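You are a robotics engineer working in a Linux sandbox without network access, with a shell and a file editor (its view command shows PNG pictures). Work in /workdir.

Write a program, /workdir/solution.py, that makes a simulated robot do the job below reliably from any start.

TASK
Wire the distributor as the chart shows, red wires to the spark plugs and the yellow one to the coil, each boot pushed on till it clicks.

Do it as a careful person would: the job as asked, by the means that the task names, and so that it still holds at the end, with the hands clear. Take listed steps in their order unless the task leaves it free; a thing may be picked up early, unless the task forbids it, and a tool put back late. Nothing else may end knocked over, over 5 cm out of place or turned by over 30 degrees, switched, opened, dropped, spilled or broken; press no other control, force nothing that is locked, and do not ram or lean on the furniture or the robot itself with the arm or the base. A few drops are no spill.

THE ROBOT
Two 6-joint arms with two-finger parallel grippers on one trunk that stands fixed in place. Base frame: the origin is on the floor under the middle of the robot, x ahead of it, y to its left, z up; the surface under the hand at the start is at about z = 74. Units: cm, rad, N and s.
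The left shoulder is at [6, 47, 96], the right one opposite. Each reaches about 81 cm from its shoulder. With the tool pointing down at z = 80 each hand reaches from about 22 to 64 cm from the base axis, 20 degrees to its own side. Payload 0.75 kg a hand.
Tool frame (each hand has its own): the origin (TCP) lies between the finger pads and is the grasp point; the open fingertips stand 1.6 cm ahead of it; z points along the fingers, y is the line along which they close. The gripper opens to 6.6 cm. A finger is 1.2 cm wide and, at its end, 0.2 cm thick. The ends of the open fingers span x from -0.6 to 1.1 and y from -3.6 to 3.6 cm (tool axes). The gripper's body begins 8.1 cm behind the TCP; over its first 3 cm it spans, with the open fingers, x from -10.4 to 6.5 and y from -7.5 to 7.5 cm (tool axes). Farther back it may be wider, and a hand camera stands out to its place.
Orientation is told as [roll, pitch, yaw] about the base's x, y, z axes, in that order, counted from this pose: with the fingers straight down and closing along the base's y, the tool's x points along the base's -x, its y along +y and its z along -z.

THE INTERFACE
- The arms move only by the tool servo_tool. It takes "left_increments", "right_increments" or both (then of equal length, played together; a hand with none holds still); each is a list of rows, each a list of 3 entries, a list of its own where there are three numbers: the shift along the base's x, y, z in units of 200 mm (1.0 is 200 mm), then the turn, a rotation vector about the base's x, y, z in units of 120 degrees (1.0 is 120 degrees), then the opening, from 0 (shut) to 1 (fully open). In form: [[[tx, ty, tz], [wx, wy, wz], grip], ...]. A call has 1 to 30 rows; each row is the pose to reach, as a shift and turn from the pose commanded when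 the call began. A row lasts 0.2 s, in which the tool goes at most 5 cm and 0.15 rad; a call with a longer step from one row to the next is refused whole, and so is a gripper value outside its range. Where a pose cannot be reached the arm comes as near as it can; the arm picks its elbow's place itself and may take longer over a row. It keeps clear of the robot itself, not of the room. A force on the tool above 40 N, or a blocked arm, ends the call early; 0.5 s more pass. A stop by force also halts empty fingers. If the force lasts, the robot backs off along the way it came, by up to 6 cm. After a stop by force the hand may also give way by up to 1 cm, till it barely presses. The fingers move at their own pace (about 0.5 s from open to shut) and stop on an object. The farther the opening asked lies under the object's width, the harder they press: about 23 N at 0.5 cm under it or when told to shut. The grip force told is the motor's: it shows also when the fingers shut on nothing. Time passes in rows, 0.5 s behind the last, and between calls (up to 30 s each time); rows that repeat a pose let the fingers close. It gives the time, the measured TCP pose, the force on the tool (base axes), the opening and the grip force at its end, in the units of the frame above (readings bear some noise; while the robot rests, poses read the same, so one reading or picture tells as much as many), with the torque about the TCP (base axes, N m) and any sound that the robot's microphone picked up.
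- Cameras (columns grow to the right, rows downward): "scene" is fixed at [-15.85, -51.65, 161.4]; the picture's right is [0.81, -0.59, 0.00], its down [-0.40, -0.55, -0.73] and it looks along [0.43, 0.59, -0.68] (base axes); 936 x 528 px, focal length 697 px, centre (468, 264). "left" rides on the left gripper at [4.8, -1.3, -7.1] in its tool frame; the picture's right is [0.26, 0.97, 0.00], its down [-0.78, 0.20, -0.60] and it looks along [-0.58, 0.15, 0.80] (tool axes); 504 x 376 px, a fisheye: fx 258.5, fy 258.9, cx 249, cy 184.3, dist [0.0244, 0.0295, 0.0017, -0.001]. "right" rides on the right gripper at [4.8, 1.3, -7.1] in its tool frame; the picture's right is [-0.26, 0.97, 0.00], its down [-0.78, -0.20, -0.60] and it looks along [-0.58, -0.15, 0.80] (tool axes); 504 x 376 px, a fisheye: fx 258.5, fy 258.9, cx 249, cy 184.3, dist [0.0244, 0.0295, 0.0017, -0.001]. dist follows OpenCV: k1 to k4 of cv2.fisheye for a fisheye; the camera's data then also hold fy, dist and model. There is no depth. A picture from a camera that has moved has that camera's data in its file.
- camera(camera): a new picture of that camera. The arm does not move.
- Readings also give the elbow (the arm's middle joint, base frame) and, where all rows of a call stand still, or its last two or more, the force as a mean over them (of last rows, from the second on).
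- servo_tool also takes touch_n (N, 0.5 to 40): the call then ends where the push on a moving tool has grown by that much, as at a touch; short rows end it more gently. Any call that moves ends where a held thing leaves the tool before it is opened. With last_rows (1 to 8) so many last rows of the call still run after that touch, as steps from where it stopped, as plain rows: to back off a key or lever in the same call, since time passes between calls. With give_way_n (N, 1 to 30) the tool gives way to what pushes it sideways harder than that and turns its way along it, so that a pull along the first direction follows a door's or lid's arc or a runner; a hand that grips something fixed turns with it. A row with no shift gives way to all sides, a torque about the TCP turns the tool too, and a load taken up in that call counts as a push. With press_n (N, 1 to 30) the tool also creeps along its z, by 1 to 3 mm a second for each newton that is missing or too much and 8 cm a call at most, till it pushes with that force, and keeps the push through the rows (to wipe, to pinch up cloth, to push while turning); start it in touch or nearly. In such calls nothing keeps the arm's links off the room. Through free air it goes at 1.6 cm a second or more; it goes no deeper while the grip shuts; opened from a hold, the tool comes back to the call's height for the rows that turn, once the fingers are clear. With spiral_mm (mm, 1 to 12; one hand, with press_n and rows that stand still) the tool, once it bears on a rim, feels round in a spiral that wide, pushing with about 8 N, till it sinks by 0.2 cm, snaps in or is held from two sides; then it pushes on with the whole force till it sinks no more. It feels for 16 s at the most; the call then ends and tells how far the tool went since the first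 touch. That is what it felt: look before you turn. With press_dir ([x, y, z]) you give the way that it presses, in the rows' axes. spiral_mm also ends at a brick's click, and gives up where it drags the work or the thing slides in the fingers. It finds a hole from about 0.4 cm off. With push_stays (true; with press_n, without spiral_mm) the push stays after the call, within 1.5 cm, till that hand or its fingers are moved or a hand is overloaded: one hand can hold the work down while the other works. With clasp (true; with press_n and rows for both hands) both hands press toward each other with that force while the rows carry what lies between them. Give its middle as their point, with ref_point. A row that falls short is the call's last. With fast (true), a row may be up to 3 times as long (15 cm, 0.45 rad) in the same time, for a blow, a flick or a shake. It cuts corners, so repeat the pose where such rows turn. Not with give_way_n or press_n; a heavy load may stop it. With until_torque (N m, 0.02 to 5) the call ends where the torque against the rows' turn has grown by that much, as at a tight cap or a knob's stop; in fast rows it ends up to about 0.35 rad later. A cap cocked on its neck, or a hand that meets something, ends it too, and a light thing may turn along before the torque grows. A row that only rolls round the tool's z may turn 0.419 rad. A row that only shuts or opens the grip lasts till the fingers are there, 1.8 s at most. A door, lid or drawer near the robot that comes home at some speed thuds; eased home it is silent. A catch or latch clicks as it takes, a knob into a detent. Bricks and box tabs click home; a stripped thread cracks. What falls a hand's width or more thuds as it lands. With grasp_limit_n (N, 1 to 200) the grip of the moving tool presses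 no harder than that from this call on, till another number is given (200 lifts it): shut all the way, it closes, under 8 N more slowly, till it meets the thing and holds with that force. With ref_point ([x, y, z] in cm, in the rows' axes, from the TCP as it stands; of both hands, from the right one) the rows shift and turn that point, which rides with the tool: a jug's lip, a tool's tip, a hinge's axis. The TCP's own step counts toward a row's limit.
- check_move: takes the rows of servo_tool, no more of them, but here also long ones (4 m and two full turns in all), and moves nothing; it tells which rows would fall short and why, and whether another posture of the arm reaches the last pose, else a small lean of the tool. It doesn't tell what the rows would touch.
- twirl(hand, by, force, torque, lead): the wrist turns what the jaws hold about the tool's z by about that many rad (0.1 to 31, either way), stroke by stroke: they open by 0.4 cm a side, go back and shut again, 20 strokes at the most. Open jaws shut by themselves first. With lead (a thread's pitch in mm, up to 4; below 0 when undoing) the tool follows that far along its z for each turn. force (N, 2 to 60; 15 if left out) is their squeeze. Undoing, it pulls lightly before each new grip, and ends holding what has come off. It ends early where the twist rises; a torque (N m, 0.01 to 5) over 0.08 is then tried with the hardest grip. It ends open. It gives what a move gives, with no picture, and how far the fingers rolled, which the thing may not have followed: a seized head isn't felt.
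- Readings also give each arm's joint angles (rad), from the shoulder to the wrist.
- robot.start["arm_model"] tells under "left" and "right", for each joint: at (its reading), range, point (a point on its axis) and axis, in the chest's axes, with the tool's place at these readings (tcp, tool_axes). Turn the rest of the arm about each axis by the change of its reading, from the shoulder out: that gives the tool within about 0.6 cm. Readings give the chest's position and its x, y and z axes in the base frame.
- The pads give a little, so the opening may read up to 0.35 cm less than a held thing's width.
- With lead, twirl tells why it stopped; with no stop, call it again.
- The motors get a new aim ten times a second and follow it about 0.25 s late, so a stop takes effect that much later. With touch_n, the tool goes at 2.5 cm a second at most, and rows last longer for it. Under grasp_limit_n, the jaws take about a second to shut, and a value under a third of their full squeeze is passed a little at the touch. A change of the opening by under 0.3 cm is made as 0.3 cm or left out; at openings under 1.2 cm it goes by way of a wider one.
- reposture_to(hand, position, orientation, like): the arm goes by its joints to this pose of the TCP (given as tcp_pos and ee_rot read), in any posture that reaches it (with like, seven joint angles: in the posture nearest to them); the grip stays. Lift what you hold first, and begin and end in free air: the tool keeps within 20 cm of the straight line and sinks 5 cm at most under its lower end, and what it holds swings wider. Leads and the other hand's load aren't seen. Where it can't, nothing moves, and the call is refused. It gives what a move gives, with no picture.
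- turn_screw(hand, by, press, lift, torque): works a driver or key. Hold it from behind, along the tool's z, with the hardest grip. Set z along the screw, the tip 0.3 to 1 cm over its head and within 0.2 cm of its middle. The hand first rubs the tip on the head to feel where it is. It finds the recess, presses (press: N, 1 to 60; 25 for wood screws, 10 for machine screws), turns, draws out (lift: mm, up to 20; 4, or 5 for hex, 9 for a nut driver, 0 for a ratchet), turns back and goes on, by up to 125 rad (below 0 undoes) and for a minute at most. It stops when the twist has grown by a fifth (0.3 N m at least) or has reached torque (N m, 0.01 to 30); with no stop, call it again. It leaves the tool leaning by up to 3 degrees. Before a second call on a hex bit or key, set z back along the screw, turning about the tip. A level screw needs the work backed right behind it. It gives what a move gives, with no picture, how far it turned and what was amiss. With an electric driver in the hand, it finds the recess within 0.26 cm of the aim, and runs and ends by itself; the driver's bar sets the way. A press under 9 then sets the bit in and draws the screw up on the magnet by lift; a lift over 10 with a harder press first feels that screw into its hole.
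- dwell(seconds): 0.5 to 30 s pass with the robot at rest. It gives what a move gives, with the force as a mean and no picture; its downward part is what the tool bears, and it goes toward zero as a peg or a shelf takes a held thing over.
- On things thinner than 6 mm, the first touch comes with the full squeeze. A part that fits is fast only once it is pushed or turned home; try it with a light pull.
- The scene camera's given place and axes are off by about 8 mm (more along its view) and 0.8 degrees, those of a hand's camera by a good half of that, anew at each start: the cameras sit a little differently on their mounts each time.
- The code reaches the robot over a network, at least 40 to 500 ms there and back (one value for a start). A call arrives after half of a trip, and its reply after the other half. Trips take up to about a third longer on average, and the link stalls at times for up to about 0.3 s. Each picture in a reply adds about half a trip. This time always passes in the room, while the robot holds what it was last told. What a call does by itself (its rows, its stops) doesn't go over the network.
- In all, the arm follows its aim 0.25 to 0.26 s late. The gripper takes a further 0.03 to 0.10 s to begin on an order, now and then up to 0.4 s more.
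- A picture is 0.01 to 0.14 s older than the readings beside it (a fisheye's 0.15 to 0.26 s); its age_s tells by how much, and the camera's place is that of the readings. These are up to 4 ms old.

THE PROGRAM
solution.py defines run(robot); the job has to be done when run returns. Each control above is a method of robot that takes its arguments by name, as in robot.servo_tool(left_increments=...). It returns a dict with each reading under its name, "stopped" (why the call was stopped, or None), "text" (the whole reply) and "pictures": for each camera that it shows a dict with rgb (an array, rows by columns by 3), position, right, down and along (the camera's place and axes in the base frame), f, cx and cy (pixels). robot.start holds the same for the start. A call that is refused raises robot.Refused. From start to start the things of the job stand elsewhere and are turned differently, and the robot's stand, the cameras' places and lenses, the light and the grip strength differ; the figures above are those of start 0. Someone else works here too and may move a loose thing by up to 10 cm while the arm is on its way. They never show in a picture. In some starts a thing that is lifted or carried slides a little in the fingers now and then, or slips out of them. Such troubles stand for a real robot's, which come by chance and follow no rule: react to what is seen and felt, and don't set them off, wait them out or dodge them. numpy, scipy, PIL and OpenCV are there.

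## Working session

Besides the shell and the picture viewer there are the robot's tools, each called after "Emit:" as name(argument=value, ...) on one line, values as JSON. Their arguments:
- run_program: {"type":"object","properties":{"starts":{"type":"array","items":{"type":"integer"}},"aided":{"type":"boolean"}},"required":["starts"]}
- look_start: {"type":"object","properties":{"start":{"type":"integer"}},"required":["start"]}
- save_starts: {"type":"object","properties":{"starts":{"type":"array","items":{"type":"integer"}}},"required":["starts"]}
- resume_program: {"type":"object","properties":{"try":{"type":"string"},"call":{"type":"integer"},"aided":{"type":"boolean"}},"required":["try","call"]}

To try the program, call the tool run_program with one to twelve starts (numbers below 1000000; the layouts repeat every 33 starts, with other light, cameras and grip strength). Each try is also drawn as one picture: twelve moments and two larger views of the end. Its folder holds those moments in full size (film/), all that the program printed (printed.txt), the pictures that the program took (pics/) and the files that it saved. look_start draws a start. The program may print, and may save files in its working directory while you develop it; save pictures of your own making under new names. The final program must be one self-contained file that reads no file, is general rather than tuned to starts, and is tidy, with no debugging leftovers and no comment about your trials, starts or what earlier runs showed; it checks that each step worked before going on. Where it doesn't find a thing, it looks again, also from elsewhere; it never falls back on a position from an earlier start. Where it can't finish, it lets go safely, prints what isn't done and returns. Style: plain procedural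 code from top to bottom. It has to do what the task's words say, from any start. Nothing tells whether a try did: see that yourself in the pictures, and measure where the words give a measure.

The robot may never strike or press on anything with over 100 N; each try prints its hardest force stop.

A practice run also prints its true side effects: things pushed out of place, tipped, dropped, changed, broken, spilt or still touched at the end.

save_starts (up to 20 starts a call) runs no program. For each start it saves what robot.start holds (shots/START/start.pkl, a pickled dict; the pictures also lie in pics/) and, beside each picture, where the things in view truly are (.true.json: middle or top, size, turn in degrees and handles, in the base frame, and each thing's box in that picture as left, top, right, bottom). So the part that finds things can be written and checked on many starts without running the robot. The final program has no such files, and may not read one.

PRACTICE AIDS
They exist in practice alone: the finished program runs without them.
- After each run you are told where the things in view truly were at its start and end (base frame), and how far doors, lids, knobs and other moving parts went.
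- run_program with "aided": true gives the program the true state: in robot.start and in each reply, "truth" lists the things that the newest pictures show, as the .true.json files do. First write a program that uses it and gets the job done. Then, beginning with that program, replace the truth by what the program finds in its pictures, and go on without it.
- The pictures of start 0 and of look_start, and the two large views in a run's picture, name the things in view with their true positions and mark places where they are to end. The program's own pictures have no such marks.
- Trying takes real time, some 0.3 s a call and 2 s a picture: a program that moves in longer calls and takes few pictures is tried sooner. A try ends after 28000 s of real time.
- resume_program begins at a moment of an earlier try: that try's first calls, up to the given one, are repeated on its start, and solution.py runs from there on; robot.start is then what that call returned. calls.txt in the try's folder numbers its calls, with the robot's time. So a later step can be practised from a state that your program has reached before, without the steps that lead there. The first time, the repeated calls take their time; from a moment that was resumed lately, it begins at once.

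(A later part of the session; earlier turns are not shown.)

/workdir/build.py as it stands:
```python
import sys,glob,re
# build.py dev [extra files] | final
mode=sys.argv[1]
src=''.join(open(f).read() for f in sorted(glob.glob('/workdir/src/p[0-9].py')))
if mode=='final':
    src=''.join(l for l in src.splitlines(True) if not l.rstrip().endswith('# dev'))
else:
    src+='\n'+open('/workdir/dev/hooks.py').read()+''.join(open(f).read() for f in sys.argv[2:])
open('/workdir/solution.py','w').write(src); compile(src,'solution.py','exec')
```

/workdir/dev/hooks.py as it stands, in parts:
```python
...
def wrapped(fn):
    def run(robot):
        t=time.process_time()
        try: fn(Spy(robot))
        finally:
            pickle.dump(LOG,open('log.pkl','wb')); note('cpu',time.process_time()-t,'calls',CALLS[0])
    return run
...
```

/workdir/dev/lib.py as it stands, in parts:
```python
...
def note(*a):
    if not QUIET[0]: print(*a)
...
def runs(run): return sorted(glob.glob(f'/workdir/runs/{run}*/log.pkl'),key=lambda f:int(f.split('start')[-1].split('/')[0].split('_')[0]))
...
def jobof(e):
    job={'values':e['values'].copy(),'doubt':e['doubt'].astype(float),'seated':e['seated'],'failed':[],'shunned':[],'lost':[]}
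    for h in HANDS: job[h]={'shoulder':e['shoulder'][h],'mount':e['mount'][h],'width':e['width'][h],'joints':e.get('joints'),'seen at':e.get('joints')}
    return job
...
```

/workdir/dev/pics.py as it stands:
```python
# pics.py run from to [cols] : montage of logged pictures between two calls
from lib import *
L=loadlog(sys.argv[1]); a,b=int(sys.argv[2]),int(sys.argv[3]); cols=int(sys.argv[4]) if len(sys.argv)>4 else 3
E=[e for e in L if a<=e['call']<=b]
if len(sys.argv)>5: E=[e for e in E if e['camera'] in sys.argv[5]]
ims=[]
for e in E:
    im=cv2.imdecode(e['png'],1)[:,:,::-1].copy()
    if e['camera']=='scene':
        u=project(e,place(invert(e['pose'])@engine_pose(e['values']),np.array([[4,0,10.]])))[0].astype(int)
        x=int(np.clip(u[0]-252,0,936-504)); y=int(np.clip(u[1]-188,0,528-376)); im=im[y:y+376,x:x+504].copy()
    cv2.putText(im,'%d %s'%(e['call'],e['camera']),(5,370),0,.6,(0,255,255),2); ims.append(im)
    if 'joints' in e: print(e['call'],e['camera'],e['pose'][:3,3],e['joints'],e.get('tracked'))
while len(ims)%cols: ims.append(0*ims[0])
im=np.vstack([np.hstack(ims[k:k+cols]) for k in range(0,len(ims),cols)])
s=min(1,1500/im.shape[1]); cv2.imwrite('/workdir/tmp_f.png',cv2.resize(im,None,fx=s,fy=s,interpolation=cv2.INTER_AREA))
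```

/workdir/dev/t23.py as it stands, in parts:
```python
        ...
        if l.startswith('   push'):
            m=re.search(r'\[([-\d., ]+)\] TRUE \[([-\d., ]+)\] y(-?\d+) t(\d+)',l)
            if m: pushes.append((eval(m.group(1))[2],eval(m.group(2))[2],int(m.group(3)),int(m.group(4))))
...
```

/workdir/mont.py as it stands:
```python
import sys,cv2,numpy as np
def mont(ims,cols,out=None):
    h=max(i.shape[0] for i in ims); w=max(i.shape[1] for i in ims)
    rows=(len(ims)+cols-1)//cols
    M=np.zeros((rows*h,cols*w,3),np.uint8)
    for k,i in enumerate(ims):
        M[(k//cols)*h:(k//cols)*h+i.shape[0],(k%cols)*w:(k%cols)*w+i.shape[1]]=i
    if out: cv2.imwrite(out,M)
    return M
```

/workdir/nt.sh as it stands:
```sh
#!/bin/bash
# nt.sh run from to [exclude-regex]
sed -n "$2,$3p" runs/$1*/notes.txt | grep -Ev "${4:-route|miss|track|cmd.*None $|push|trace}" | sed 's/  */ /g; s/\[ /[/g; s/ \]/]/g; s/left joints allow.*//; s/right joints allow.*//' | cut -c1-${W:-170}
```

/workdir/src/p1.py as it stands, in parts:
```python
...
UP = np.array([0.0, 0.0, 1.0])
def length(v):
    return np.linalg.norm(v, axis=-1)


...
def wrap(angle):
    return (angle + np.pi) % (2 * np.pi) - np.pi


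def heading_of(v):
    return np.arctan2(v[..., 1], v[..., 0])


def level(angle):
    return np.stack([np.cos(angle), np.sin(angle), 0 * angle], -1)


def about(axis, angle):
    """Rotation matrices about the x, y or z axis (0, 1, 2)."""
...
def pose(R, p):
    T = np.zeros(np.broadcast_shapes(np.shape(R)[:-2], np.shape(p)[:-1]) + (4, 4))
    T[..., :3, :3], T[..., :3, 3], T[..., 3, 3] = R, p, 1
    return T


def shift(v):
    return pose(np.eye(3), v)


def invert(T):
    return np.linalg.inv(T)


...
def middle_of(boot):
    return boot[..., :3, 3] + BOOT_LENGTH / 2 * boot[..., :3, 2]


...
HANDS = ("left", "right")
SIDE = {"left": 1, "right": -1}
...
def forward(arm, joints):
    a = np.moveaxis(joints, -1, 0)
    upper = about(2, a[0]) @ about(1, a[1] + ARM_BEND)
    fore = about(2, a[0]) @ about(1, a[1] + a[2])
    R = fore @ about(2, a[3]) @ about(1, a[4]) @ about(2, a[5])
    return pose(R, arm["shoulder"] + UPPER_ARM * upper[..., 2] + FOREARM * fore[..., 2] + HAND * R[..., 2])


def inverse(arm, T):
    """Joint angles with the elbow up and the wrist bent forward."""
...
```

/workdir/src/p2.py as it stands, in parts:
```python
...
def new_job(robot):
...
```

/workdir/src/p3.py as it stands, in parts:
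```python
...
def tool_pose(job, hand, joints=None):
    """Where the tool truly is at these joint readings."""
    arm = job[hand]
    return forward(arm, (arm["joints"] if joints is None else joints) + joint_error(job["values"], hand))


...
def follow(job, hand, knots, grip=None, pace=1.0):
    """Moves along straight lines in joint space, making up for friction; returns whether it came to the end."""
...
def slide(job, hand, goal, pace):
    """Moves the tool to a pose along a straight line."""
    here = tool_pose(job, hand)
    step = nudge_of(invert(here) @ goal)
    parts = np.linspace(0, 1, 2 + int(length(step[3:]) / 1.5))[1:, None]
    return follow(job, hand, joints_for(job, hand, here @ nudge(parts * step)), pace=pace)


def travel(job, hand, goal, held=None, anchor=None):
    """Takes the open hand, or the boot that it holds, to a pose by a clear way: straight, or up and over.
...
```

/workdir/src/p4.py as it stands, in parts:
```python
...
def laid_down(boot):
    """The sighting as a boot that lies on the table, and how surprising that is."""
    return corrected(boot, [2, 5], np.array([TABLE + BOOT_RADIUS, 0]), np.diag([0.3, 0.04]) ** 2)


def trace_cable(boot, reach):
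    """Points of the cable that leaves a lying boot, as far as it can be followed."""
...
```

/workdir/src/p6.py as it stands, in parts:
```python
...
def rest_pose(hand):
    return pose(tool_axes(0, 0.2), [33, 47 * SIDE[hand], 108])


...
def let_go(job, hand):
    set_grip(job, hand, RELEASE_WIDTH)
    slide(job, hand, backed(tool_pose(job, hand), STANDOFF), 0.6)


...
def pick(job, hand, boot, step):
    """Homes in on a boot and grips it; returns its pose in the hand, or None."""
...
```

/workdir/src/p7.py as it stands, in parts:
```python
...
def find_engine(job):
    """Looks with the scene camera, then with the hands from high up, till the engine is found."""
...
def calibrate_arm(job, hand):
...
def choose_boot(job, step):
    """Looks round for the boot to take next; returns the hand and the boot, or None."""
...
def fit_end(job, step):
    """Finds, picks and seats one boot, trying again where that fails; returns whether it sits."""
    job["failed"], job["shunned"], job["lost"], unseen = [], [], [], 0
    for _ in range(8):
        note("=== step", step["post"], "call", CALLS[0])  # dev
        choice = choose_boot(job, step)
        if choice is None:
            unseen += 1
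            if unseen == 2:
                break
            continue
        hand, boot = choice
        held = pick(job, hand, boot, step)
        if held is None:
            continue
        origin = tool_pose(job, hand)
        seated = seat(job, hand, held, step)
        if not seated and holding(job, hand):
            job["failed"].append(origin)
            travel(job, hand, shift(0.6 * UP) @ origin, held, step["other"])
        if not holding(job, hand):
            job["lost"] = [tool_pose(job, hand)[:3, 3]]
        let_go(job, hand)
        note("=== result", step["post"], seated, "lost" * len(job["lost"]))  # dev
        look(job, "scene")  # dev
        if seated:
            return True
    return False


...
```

View /workdir/tmp_f.png

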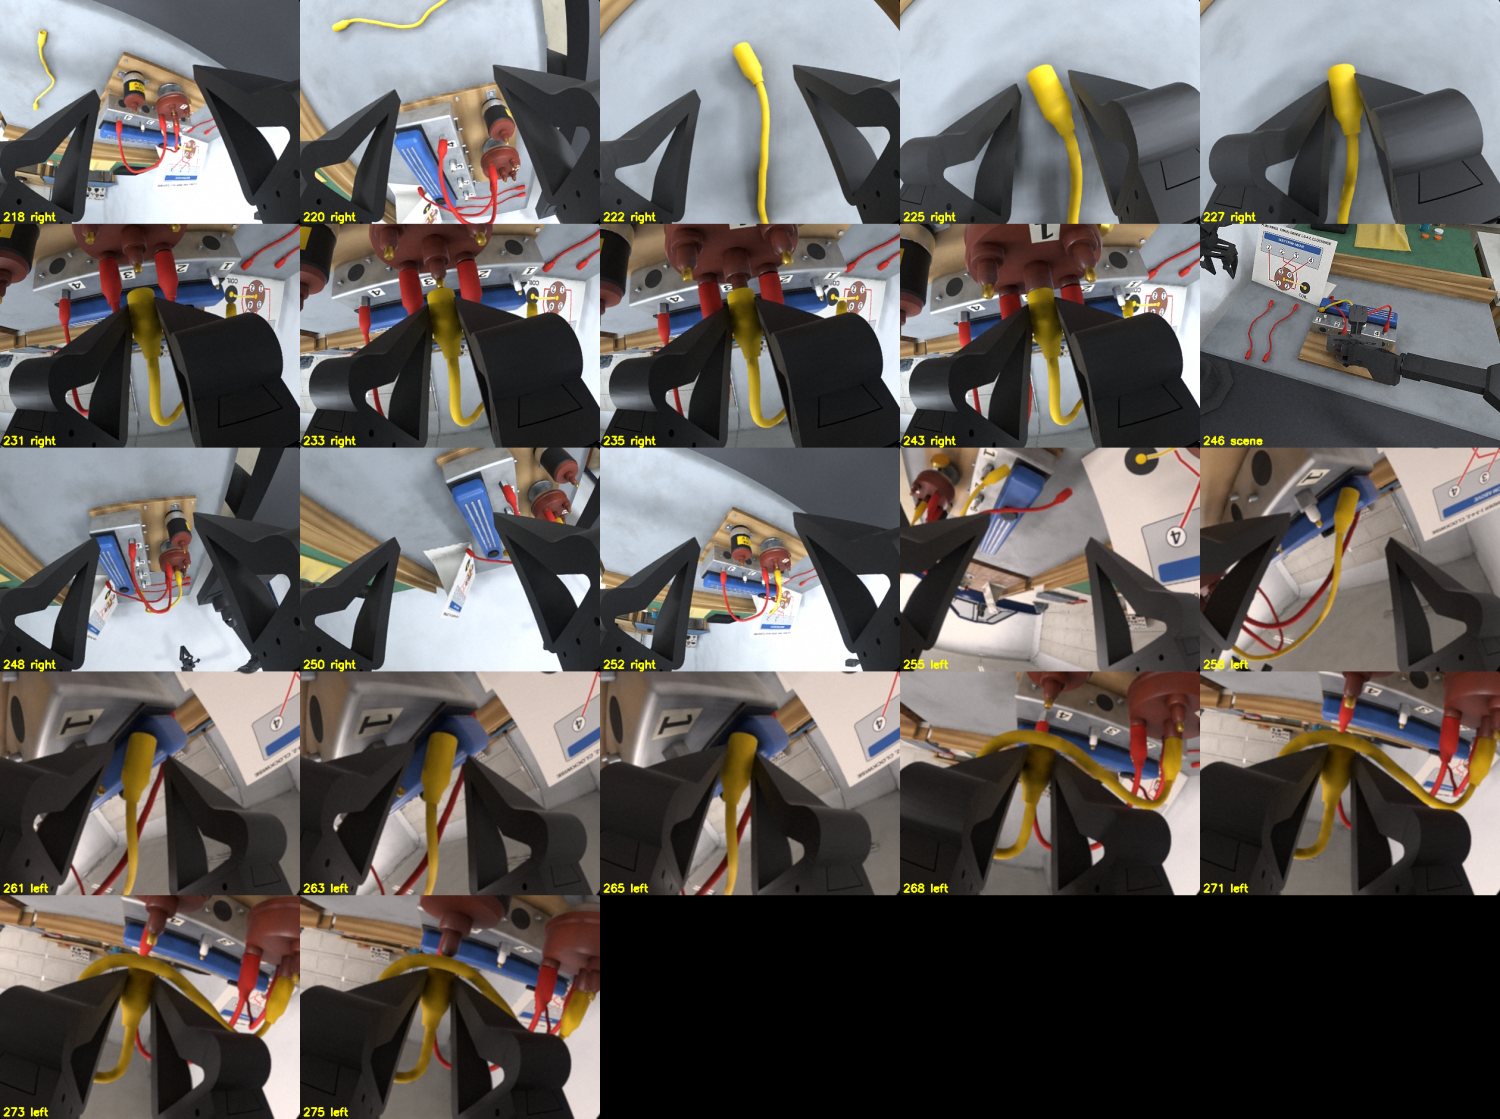

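```bash
cd /workdir && cat > dev/x18.py <<'E'
def free_end(job,boot):
    r=job['robot'].camera(camera='scene'); T=r['truth']; T=T['things'] if isinstance(T,dict) else T
    B=[np.array(t['centre']) for t in T if 'boot' in t['name'] and 'booster' not in t['name'] and t['centre'][2]>76.5]
    m=middle_of(boot); B=[b-m for b in B if length(b-m)>6]
    return '(none)' if not B else '%4.0f r%2.0f z%3.0f'%(np.degrees(heading_of(B[0])),length(B[0][:2]),B[0][2])
def wire_up(job):
    for hand in HANDS: follow(job, hand, inverse(job[hand], rest_pose(hand)), 1.0)
    find_engine(job)
    for hand in HANDS: calibrate_arm(job, hand)
    job["failed"], job["shunned"], job["lost"]=[],[],[]
    for colour,post,other,hand in (("red","tower 2","plug 2","left"),("yellow","centre tower","coil","right")):
        step={"colour": colour, "post": post, "other": other, "hand": hand}
        hand,boot=choose_boot(job,step); held=pick(job,hand,boot,step)
        if held is None: continue
        origin=tool_pose(job,hand)
        tr=trace_cable(laid_down(boot)[0],28); note('EXP',colour,'boot',boot['state'],'held',held[:3,0])
        spot=np.array([36,18*SIDE[hand]+8,103.])
        # hand on the robot's side of the boot
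        T0=pose(np.eye(3),spot); back=-(T0@invert(held))[:3,2]; spin=wrap(np.pi-.3*SIDE[hand]-heading_of(back))
        note('EXP spin %.0f'%np.degrees(spin))
        def at(phi,tilt): return pose(Rotation.from_rotvec(tilt*level(np.array(phi+np.pi/2))).as_matrix()@about(2,spin),spot)@invert(held)
        travel(job,hand,at(0,.4),held,other)
        for phi in (0,90,45,0,-45,-90):
            for tilt in (.2,.55):
                slide(job,hand,at(np.radians(phi),tilt),.7); job['robot'].dwell(seconds=1.5)
                note('EXP phi',phi,'tilt',tilt,free_end(job,tool_pose(job,hand)@held))
            slide(job,hand,at(0,0),.7); s=[free_end(job,tool_pose(job,hand)@held)]
            for w in (2,6,20):
                job['robot'].dwell(seconds=w); s.append(free_end(job,tool_pose(job,hand)@held))
            note('EXP     upright',' | '.join(s))
        travel(job, hand, shift(0.6 * UP) @ origin, held, other); let_go(job,hand)
def run(robot):
    wire_up(new_job(robot))
run=wrapped(run)
E
python build.py dev dev/x18.py
```

```text
(no output)
```

Emit:
run_program(starts=[0,12,2], aided=true)

```text
start 0: the program ran to its end; ended at 783 s after 253 calls; force stops 0; side effects: none; picture: runs/018_start0/film.png
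truly, at the start (base frame, cm): red plug wire middle [40.1, 42.0, 74.4]; red boot middle [25.4, 38.8, 74.9], turned -87.0 degrees; red boot middle [55.1, 40.3, 74.9], turned -87.0 degrees; red plug wire middle [39.0, 47.4, 74.4]; red boot middle [24.4, 43.7, 74.9], turned -85.0 degrees; red boot middle [54.1, 46.2, 74.9], turned -85.0 degrees; red plug wire middle [35.9, 53.3, 74.4]; red boot middle [21.3, 49.6, 74.9], turned -85.0 degrees; red boot middle [51.0, 52.2, 74.9], turned -85.0 degrees; red plug wire middle [48.5, -12.7, 75.0]; red boot middle [33.6, -14.8, 74.9], turned -74.0 degrees; red boot middle [62.3, -6.6, 74.9], turned -75.0 degrees; yellow coil wire middle [41.5, -17.2, 74.4]; yellow boot middle [26.5, -18.5, 74.9], turned -76.0 degrees; yellow boot middle [55.3, -11.2, 74.9], turned -76.0 degrees; wiring chart middle [71.9, 42.2, 87.3], turned -88.0 degrees
truly, at the end (base frame, cm): red plug wire middle [40.0, 39.1, 74.4]; red boot middle [25.2, 38.6, 74.9], turned -95.0 degrees; red plug wire middle [39.0, 47.4, 74.4]; red boot middle [24.4, 43.7, 74.9], turned -85.0 degrees; red boot middle [54.1, 46.2, 74.9], turned -85.0 degrees; red plug wire middle [35.9, 53.3, 74.4]; red boot middle [21.3, 49.6, 74.9], turned -85.0 degrees; red boot middle [51.0, 52.2, 74.9], turned -85.0 degrees; red plug wire middle [48.8, -12.8, 74.5]; red boot middle [33.7, -15.3, 74.9], turned -69.0 degrees; red boot middle [63.3, -7.8, 74.9], turned -82.0 degrees; yellow coil wire middle [43.1, -9.4, 75.2]; yellow boot middle [35.3, 2.0, 76.7], turned -149.0 degrees; yellow boot middle [56.6, -13.1, 75.1], turned -109.0 degrees

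start 12: the program ran to its end; ended at 467 s after 150 calls; force stops 0; side effects: none; picture: runs/018_start12/film.png
truly, at the start (base frame, cm): red plug wire middle [42.0, 29.6, 74.4]; red boot middle [26.9, 28.4, 74.9], turned -95.0 degrees; red boot middle [56.6, 26.1, 74.9], turned -95.0 degrees; red plug wire middle [42.4, 37.1, 74.4]; red boot middle [27.4, 35.1, 74.9], turned -92.0 degrees; red boot middle [57.2, 34.2, 74.9], turned -92.0 degrees; red plug wire middle [40.9, 46.9, 74.4]; red boot middle [26.4, 42.6, 74.9], turned -83.0 degrees; red boot middle [56.0, 46.5, 74.9], turned -83.0 degrees; red plug wire middle [54.6, -22.0, 74.4]; red boot middle [40.0, -18.5, 74.9], turned -95.0 degrees; red boot middle [69.5, -20.1, 74.9], turned -91.0 degrees; yellow coil wire middle [48.5, -32.0, 74.8]; yellow boot middle [33.4, -33.1, 74.9], turned 85.0 degrees; yellow boot middle [63.2, -35.8, 74.9], turned 85.0 degrees
truly, at the end (base frame, cm): red plug wire middle [42.1, 28.6, 74.4]; red boot middle [27.0, 28.3, 74.9], turned -99.0 degrees; red boot middle [56.6, 24.4, 74.9], turned -97.0 degrees; red plug wire middle [42.4, 37.1, 74.4]; red boot middle [27.4, 35.1, 74.9], turned -92.0 degrees; red boot middle [57.2, 34.2, 74.9], turned -92.0 degrees; red plug wire middle [40.9, 46.9, 74.4]; red boot middle [26.4, 42.6, 74.9], turned -83.0 degrees; red boot middle [56.0, 46.5, 74.9], turned -83.0 degrees; red plug wire middle [54.6, -22.0, 74.4]; red boot middle [40.0, -18.5, 74.9], turned -95.0 degrees; red boot middle [69.5, -20.1, 74.9], turned -91.0 degrees; yellow coil wire middle [49.2, -31.5, 74.8]; yellow boot middle [34.4, -33.0, 74.9], turned 88.0 degrees; yellow boot middle [63.5, -35.9, 74.9], turned 79.0 degrees

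start 2: the program ran to its end; ended at 788 s after 238 calls; force stops 0; side effects: none; picture: runs/018_start2/film.png
truly, at the start (base frame, cm): red plug wire middle [40.3, 31.5, 74.4]; red boot middle [25.7, 27.6, 74.9], turned -84.0 degrees; red boot middle [55.4, 30.9, 74.9], turned -83.0 degrees; red plug wire middle [41.1, 38.5, 74.4]; red boot middle [27.1, 32.7, 74.9], turned -77.0 degrees; red boot middle [56.1, 39.5, 74.9], turned -77.0 degrees; red plug wire middle [42.7, 45.5, 74.4]; red boot middle [28.0, 42.4, 74.9], turned -87.0 degrees; red boot middle [57.8, 43.8, 74.9], turned -87.0 degrees; red plug wire middle [48.6, -12.5, 74.4]; red boot middle [33.5, -11.3, 74.9], turned -85.0 degrees; red boot middle [63.2, -8.7, 74.9], turned -85.0 degrees; yellow coil wire middle [40.6, -23.2, 74.4]; yellow boot middle [26.7, -17.2, 74.9], turned -104.0 degrees; yellow boot middle [55.6, -24.4, 74.9], turned -104.0 degrees; wiring chart middle [74.0, 40.3, 87.3], turned -84.0 degrees
truly, at the end (base frame, cm): red plug wire middle [40.3, 31.5, 74.4]; red boot middle [25.7, 27.6, 74.9], turned -84.0 degrees; red plug wire middle [41.4, 36.0, 74.4]; red boot middle [26.8, 32.9, 74.9], turned -86.0 degrees; red plug wire middle [42.7, 45.5, 74.4]; red boot middle [28.0, 42.4, 74.9], turned -87.0 degrees; red plug wire middle [48.6, -12.5, 74.4]; red boot middle [33.5, -11.3, 74.9], turned -85.0 degrees; red boot middle [63.2, -8.7, 74.9], turned -85.0 degrees; yellow coil wire middle [40.9, -20.0, 74.4]; yellow boot middle [26.3, -17.5, 74.9], turned -93.0 degrees; yellow boot middle [55.4, -16.5, 74.9], turned -83.0 degrees
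```

```bash
cd /workdir && for s in 0 12 2; do echo "-- $s"; grep EXP runs/018_start$s/notes.txt | sed 's/EXP //; s/  */ /g' | awk '/^phi/{printf "%s ", $0; next} {print}' | sed 's/phi \([-0-9]*\) tilt 0.2/\1:/; s/phi [-0-9]* tilt 0.55/>/'; done
```

```text
-- 0
red boot [25.16 39.31 76.43 0.96 0.12 0.24] held [0.01 1. 0.01]
spin 72
0: 22 r24 z -8 > 11 r24 z-12  upright 63 r25 z -4 | 60 r25 z -3 | 60 r25 z -3 | 60 r25 z -3
90: 68 r25 z -6 > 74 r24 z-11  upright -82 r18 z 3 | -19 r23 z -1 | 48 r24 z -6 | 48 r24 z -6
45: 54 r25 z -6 > 50 r25 z-11  upright 64 r25 z -4 | 59 r25 z -3 | 59 r25 z -3 | 59 r25 z -3
0: 30 r25 z -7 > 13 r24 z-12  upright 63 r25 z -4 | 59 r25 z -3 | 59 r25 z -4 | 60 r25 z -3
-45: -8 r24 z -5 > -31 r23 z -9  upright 62 r24 z -6 | 56 r24 z -6 | 56 r24 z -7 | 58 r25 z -3
-90: -65 r20 z -1 > -80 r21 z -6  upright 5 r25 z -2 | 43 r24 z -7 | 60 r26 z -2 | 59 r25 z -4
yellow boot [ 55.05 -10.68 75.77 -0.91 -0.28 0.31] held [-0.07 0.98 0.16]
spin 97
0: 41 r23 z -8 > 19 r23 z-11  upright 79 r24 z -6 | 78 r23 z -7 | 79 r23 z -7 | 79 r23 z -7
90: 76 r26 z -6 > 85 r23 z-13  upright 75 r24 z -6 | 73 r24 z -5 | 74 r24 z -6 | 73 r25 z -3
45: 59 r23 z-10 > 52 r23 z-14  upright 72 r26 z -1 | 78 r24 z -5 | 80 r24 z -4 | 68 r24 z -5
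0: 36 r23 z -8 > 17 r23 z-11  upright 90 r23 z -7 | 75 r23 z -7 | 73 r23 z -7 | 73 r23 z -7
-45: 15 r23 z -5 > -31 r22 z -8  upright 93 r23 z -7 | 72 r23 z -7 | 63 r24 z -6 | 77 r25 z -4
-90: -39 r21 z -0 > -82 r20 z -5  upright -10 r22 z -0 | 49 r23 z -7 | 72 r24 z -6 | 72 r24 z -6
-- 12
red boot [26.37 28.28 74.65 1. -0.04 0.08] held [-0.01 1. -0.01]
spin 74
0: 21 r24 z -7 > (none)  upright 59 r25 z -4 | 60 r25 z -3 | 60 r25 z -3 | 60 r25 z -3
90: 69 r26 z -6 > (none)  upright -72 r18 z 4 | (none) | 55 r24 z -6 | 56 r24 z -6
45: (none) > (none)  upright 60 r25 z -3 | 59 r25 z -3 | 59 r25 z -3 | 60 r25 z -3
0: (none) > (none)  upright 57 r25 z -4 | 59 r25 z -4 | 59 r25 z -4 | 60 r25 z -4
-45: -7 r23 z -5 > -29 r22 z -8  upright 64 r25 z -6 | 57 r24 z -6 | 57 r24 z -7 | (none)
-90: -67 r19 z -1 > -78 r20 z -5  upright 19 r24 z -3 | 50 r24 z -6 | 58 r26 z -3 | 59 r25 z -4
-- 2
red boot [27.28 32.53 75.71 0.96 0.24 0.13] held [0.01 1. 0. ]
spin 72
0: (none) > (none)  upright 59 r24 z -6 | 51 r24 z -6 | 51 r24 z -6 | 53 r24 z -6
90: 72 r24 z -9 > 80 r23 z-14  upright (none) | 62 r24 z -6 | 58 r24 z -6 | 58 r24 z -6
45: 54 r26 z -6 > 49 r24 z-13  upright 58 r26 z -3 | 58 r26 z -3 | 58 r25 z -4 | 58 r26 z -3
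0: (none) > (none)  upright (none) | 55 r24 z -6 | 57 r24 z -6 | 57 r24 z -6
-45: (none) > (none)  upright 74 r24 z -7 | 57 r24 z -7 | 57 r24 z -7 | 57 r24 z -7
-90: (none) > -80 r20 z -6  upright (none) | 54 r24 z -7 | 57 r26 z -3 | 58 r26 z -3
yellow boot [ 26.75 -17.48 75.33 0.96 -0.25 0.12] held [ 0. -1. 0.]
spin -72
0: -16 r24 z -9 > -10 r23 z-12  upright -37 r24 z -7 | -35 r24 z -7 | -35 r24 z -7 | -36 r24 z -7
90: 43 r22 z -3 > 73 r21 z -6  upright -52 r24 z -7 | -36 r24 z -7 | -50 r24 z -7 | -51 r25 z -5
45: 9 r23 z -6 > 26 r23 z-10  upright -41 r24 z -7 | -32 r24 z -7 | -33 r24 z -7 | -34 r24 z -7
0: -16 r24 z -9 > -9 r23 z-13  upright -30 r24 z -7 | -30 r24 z -7 | -30 r24 z -7 | -32 r24 z -6
-45: -37 r24 z -9 > -40 r23 z-14  upright -35 r24 z -7 | -34 r24 z -7 | -34 r24 z -7 | -33 r24 z -7
-90: -57 r24 z -9 > -73 r22 z-14  upright -49 r24 z -6 | -45 r24 z -7 | -45 r24 z -7 | -45 r23 z -7
```

```bash
cd /workdir && ./nt.sh 017_start12 604 640 'miss|track|cmd.*None $|push|route' | cut -c1-150 | head -20; cd dev;  python pics.py 017_start12 218 222 3 >/dev/null
```

```text
=== step centre tower call 218
 trace 13 [-12.77 5.82 -0.56]
 option [63.12 -34.96 75.38 -1. 0.08 0.03] doubt 4.0 fit 0.97 bow [-12.77 5.82 -0.] TRUE [63.2, -35.8, 74.9] y85 t92
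 plan right [63.12 -34.96 75.38 -1. 0.08 0.03] cost 5.2 slant 47 depth 1.0 skew -14 aside 0.0 roll 270 gap 0.12
 plan right [63.12 -34.96 75.38 -1. 0.08 0.03] cost 5.2 slant 47 depth 1.0 skew -14 aside 0.0 roll 270 gap 0.12
 off [0.52 0.57 -1.16 9.85 -21.1 23.69]
 again [63.5 -35.16 75. -1. 0.07 0.03] surprise 0.3 fit 0.95 lying 0.1 TRUE [63.2, -35.8, 74.9] y85 t92
 plan right [63.5 -35.16 75. -1. 0.07 0.03] cost 5.1 slant 47 depth 1.0 skew -14 aside 0.0 roll 270 gap 0.11
 off [-0. 0. -0.01 0.09 0.05 6.09]
 again [63.6 -35.19 74.83 -1. 0.07 0.01] surprise 0.4 fit 0.83 lying 0.1 TRUE [63.2, -35.8, 74.9] y85 t92
 off [0. 0. 0. -0.03 0.21 0.04]
 held mouth [0.93 0.03 2.21] axis [-0.71 -0.03 -0.71] fit 1.00 w 1.61 world [63.93 -34.85 74.8 -0.94 0.33 0.04] TRUE [63.5, -35.5, 74.9] y71 t89
 seat centre tower spin 280 cost 1.3 [1.25 0.68 1.19 -0.8 1.05 1.41]
 held mouth [0.96 0.01 2.2] axis [-0.72 -0.02 -0.7] fit 1.00 w 1.57 world [36.26 5.17 91.83 0.01 0.01 1.] TRUE [36.4, 5.0, 91.8] y-60 t2
 over [-0.16 -0.03 3.87] lean [0.02 0.01]
 held mouth [0.96 0. 2.18] axis [-0.74 -0.02 -0.68] fit 0.97 w 1.57 world [36.39 5.12 90.57 0.03 0.01 1.] TRUE [36.5, 5.0, 90.5] y-61 t2
 over [-0.07 -0.05 2.65] lean [0.03 0.01]
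```

View /workdir/tmp_f.png

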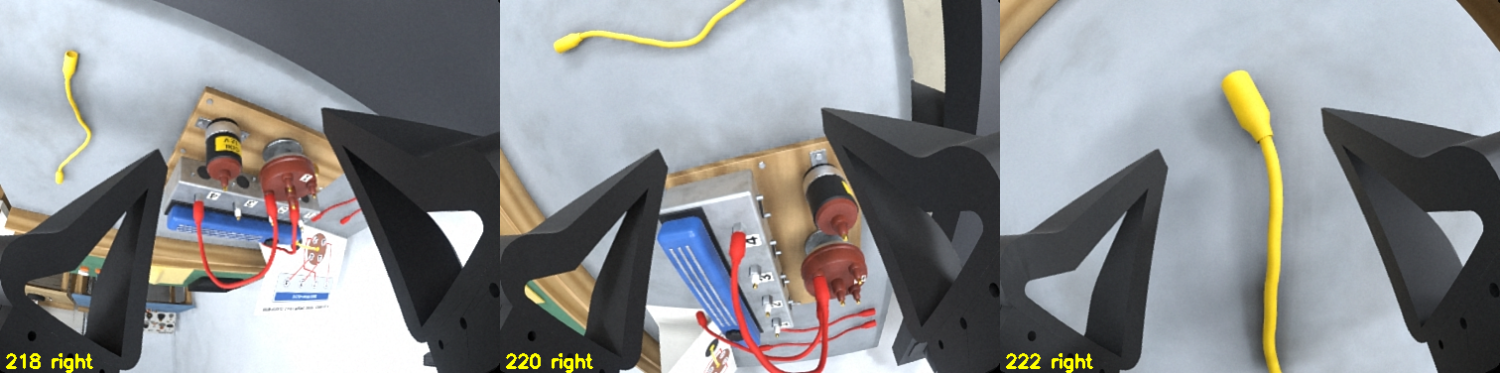

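```bash
cd /workdir && cat > dev/t25.py <<'E'
from lib import *
import re
# aim error at the last look before a push, against the true seated place; along/across the hand's heading
def mouth(l):
    m=re.search(r'TRUE \[([-\d., ]+)\] y(-?\d+) t(\d+)',l)
    if not m: return None
    c=np.array(eval(m.group(1))); y,t=np.radians([int(m.group(2))+90,int(m.group(3))])
    ax=np.r_[np.sin(t)*np.cos(y),np.sin(t)*np.sin(y),np.cos(t)]
    return c-2.1*ax,ax
def vec(s): return np.array([float(x) for x in s.split()])
rows=[]
for r in sys.argv[1:]:
  for f in runs(r):
    lines=open(f.replace('log.pkl','notes.txt')).read().splitlines()
    seq=[];last=None
    for l in lines:
        if l.startswith('  seat'): post=' '.join(l.split()[1:3]); seq=[]
        if l.startswith('  held mouth'): hl=l
        if l.startswith('  over'):
            a=re.findall(r'\[([^\]]*)\]',l); seq.append((hl,vec(a[0]),vec(a[1])))
        if l.startswith('   miss') and 'at [' in l: q=vec(l[l.rindex('[')+1:-1])
        if l.startswith('  cmd'): hand=l.split()[1]
        if l.startswith('   push'): qp=q
        if l.startswith('=== result') and 'True' in l and mouth(hl) and seq:
            h=heading_of(forward({'shoulder':np.zeros(3)},qp)[:3,2]); R=about(2,h).T
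            fin=mouth(hl)[0]; out=[]
            for pl,o,lean in seq[-3:]:
                if mouth(pl) is None or len(out)>2: continue
                m,ax=mouth(pl); out.append(np.r_[R@(m-fin-o),(R@(ax-np.r_[lean,1]))[:2]])
            if len(out)==3: rows.append((f.split('/')[-2],hand,post,np.array(out)))
import collections
G=collections.defaultdict(list)
for f,hand,post,o in rows: G[(hand,post)].append(o); G[('all',f[4:])].append(o); G[('z','all')].append(o)
for k in sorted(G):
    o=np.array(G[k]); print(k,len(o),'mean@2.5',o[:,1].mean(0),'@1.2',o[:,2].mean(0),'sd',o[:,2].std(0))
E
cd dev && python t25.py 014 015 016 017 | cut -c1-170
```

```text
('all', 'start0') 10 mean@2.5 [ 0.07  0.   -0.05 -0.01  0.01] @1.2 [ 0.1   0.02 -0.05 -0.01  0.01] sd [0.11 0.08 0.06 0.03 0.04]
('all', 'start12') 8 mean@2.5 [ 0.06 -0.08 -0.12  0.04 -0.  ] @1.2 [ 0.01 -0.07 -0.11  0.04  0.  ] sd [0.1  0.03 0.08 0.08 0.02]
('all', 'start2') 9 mean@2.5 [ 0.04  0.05 -0.11 -0.01  0.  ] @1.2 [ 0.01  0.05 -0.09  0.01  0.01] sd [0.12 0.11 0.08 0.05 0.03]
('all', 'start32') 16 mean@2.5 [ 0.06 -0.02 -0.07 -0.    0.  ] @1.2 [ 0.07 -0.01 -0.05 -0.01  0.  ] sd [0.12 0.07 0.04 0.05 0.01]
('left', 'coil spin') 1 mean@2.5 [-0.03 -0.08  0.04 -0.01 -0.01] @1.2 [-0.   -0.09 -0.07  0.04  0.  ] sd [0. 0. 0. 0. 0.]
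('left', 'plug 1') 3 mean@2.5 [-0.09 -0.07 -0.07 -0.04 -0.02] @1.2 [-0.02 -0.05 -0.05 -0.05 -0.01] sd [0.07 0.02 0.12 0.02 0.01]
('left', 'plug 2') 4 mean@2.5 [ 0.11 -0.09 -0.04 -0.08 -0.  ] @1.2 [ 0.13 -0.08 -0.02 -0.08 -0.  ] sd [0.11 0.07 0.04 0.07 0.03]
('left', 'plug 3') 1 mean@2.5 [ 0.07 -0.03 -0.08  0.01 -0.  ] @1.2 [ 0.02 -0.02  0.02  0.02  0.02] sd [0. 0. 0. 0. 0.]
('left', 'tower 1') 5 mean@2.5 [ 0.15 -0.02 -0.08  0.04  0.  ] @1.2 [ 0.17 -0.01 -0.09  0.03 -0.  ] sd [0.12 0.06 0.06 0.05 0.01]
('left', 'tower 2') 5 mean@2.5 [ 0.07  0.   -0.06  0.03 -0.  ] @1.2 [ 0.08 -0.01 -0.05  0.02 -0.  ] sd [0.1  0.05 0.03 0.02 0.01]
('left', 'tower 3') 5 mean@2.5 [ 0.11 -0.01 -0.11  0.02 -0.01] @1.2 [ 0.09 -0.03 -0.09  0.03  0.  ] sd [0.08 0.04 0.06 0.07 0.02]
('right', 'centre tower') 5 mean@2.5 [ 0.08 -0.01 -0.12 -0.01  0.01] @1.2 [ 0.01  0.01 -0.07  0.01  0.  ] sd [0.12 0.05 0.07 0.05 0.  ]
('right', 'coil spin') 3 mean@2.5 [ 0.05  0.04 -0.18 -0.01  0.01] @1.2 [-0.01  0.1  -0.09  0.04  0.01] sd [0.14 0.18 0.03 0.06 0.01]
('right', 'plug 1') 1 mean@2.5 [-0.11 -0.07  0.07  0.01 -0.02] @1.2 [-0.02  0.02  0.03 -0.02 -0.02] sd [0. 0. 0. 0. 0.]
('right', 'plug 4') 4 mean@2.5 [ 0.01  0.05 -0.08 -0.01  0.04] @1.2 [ 0.01  0.05 -0.11 -0.03  0.06] sd [0.13 0.13 0.06 0.01 0.04]
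('right', 'tower 4') 6 mean@2.5 [ 0.01  0.02 -0.09  0.02 -0.  ] @1.2 [ 0.01  0.04 -0.1   0.03  0.  ] sd [0.09 0.04 0.06 0.03 0.  ]
('z', 'all') 43 mean@2.5 [ 0.06 -0.01 -0.08  0.    0.  ] @1.2 [ 0.05 -0.   -0.07  0.    0.  ] sd [0.12 0.09 0.07 0.06 0.03]
```

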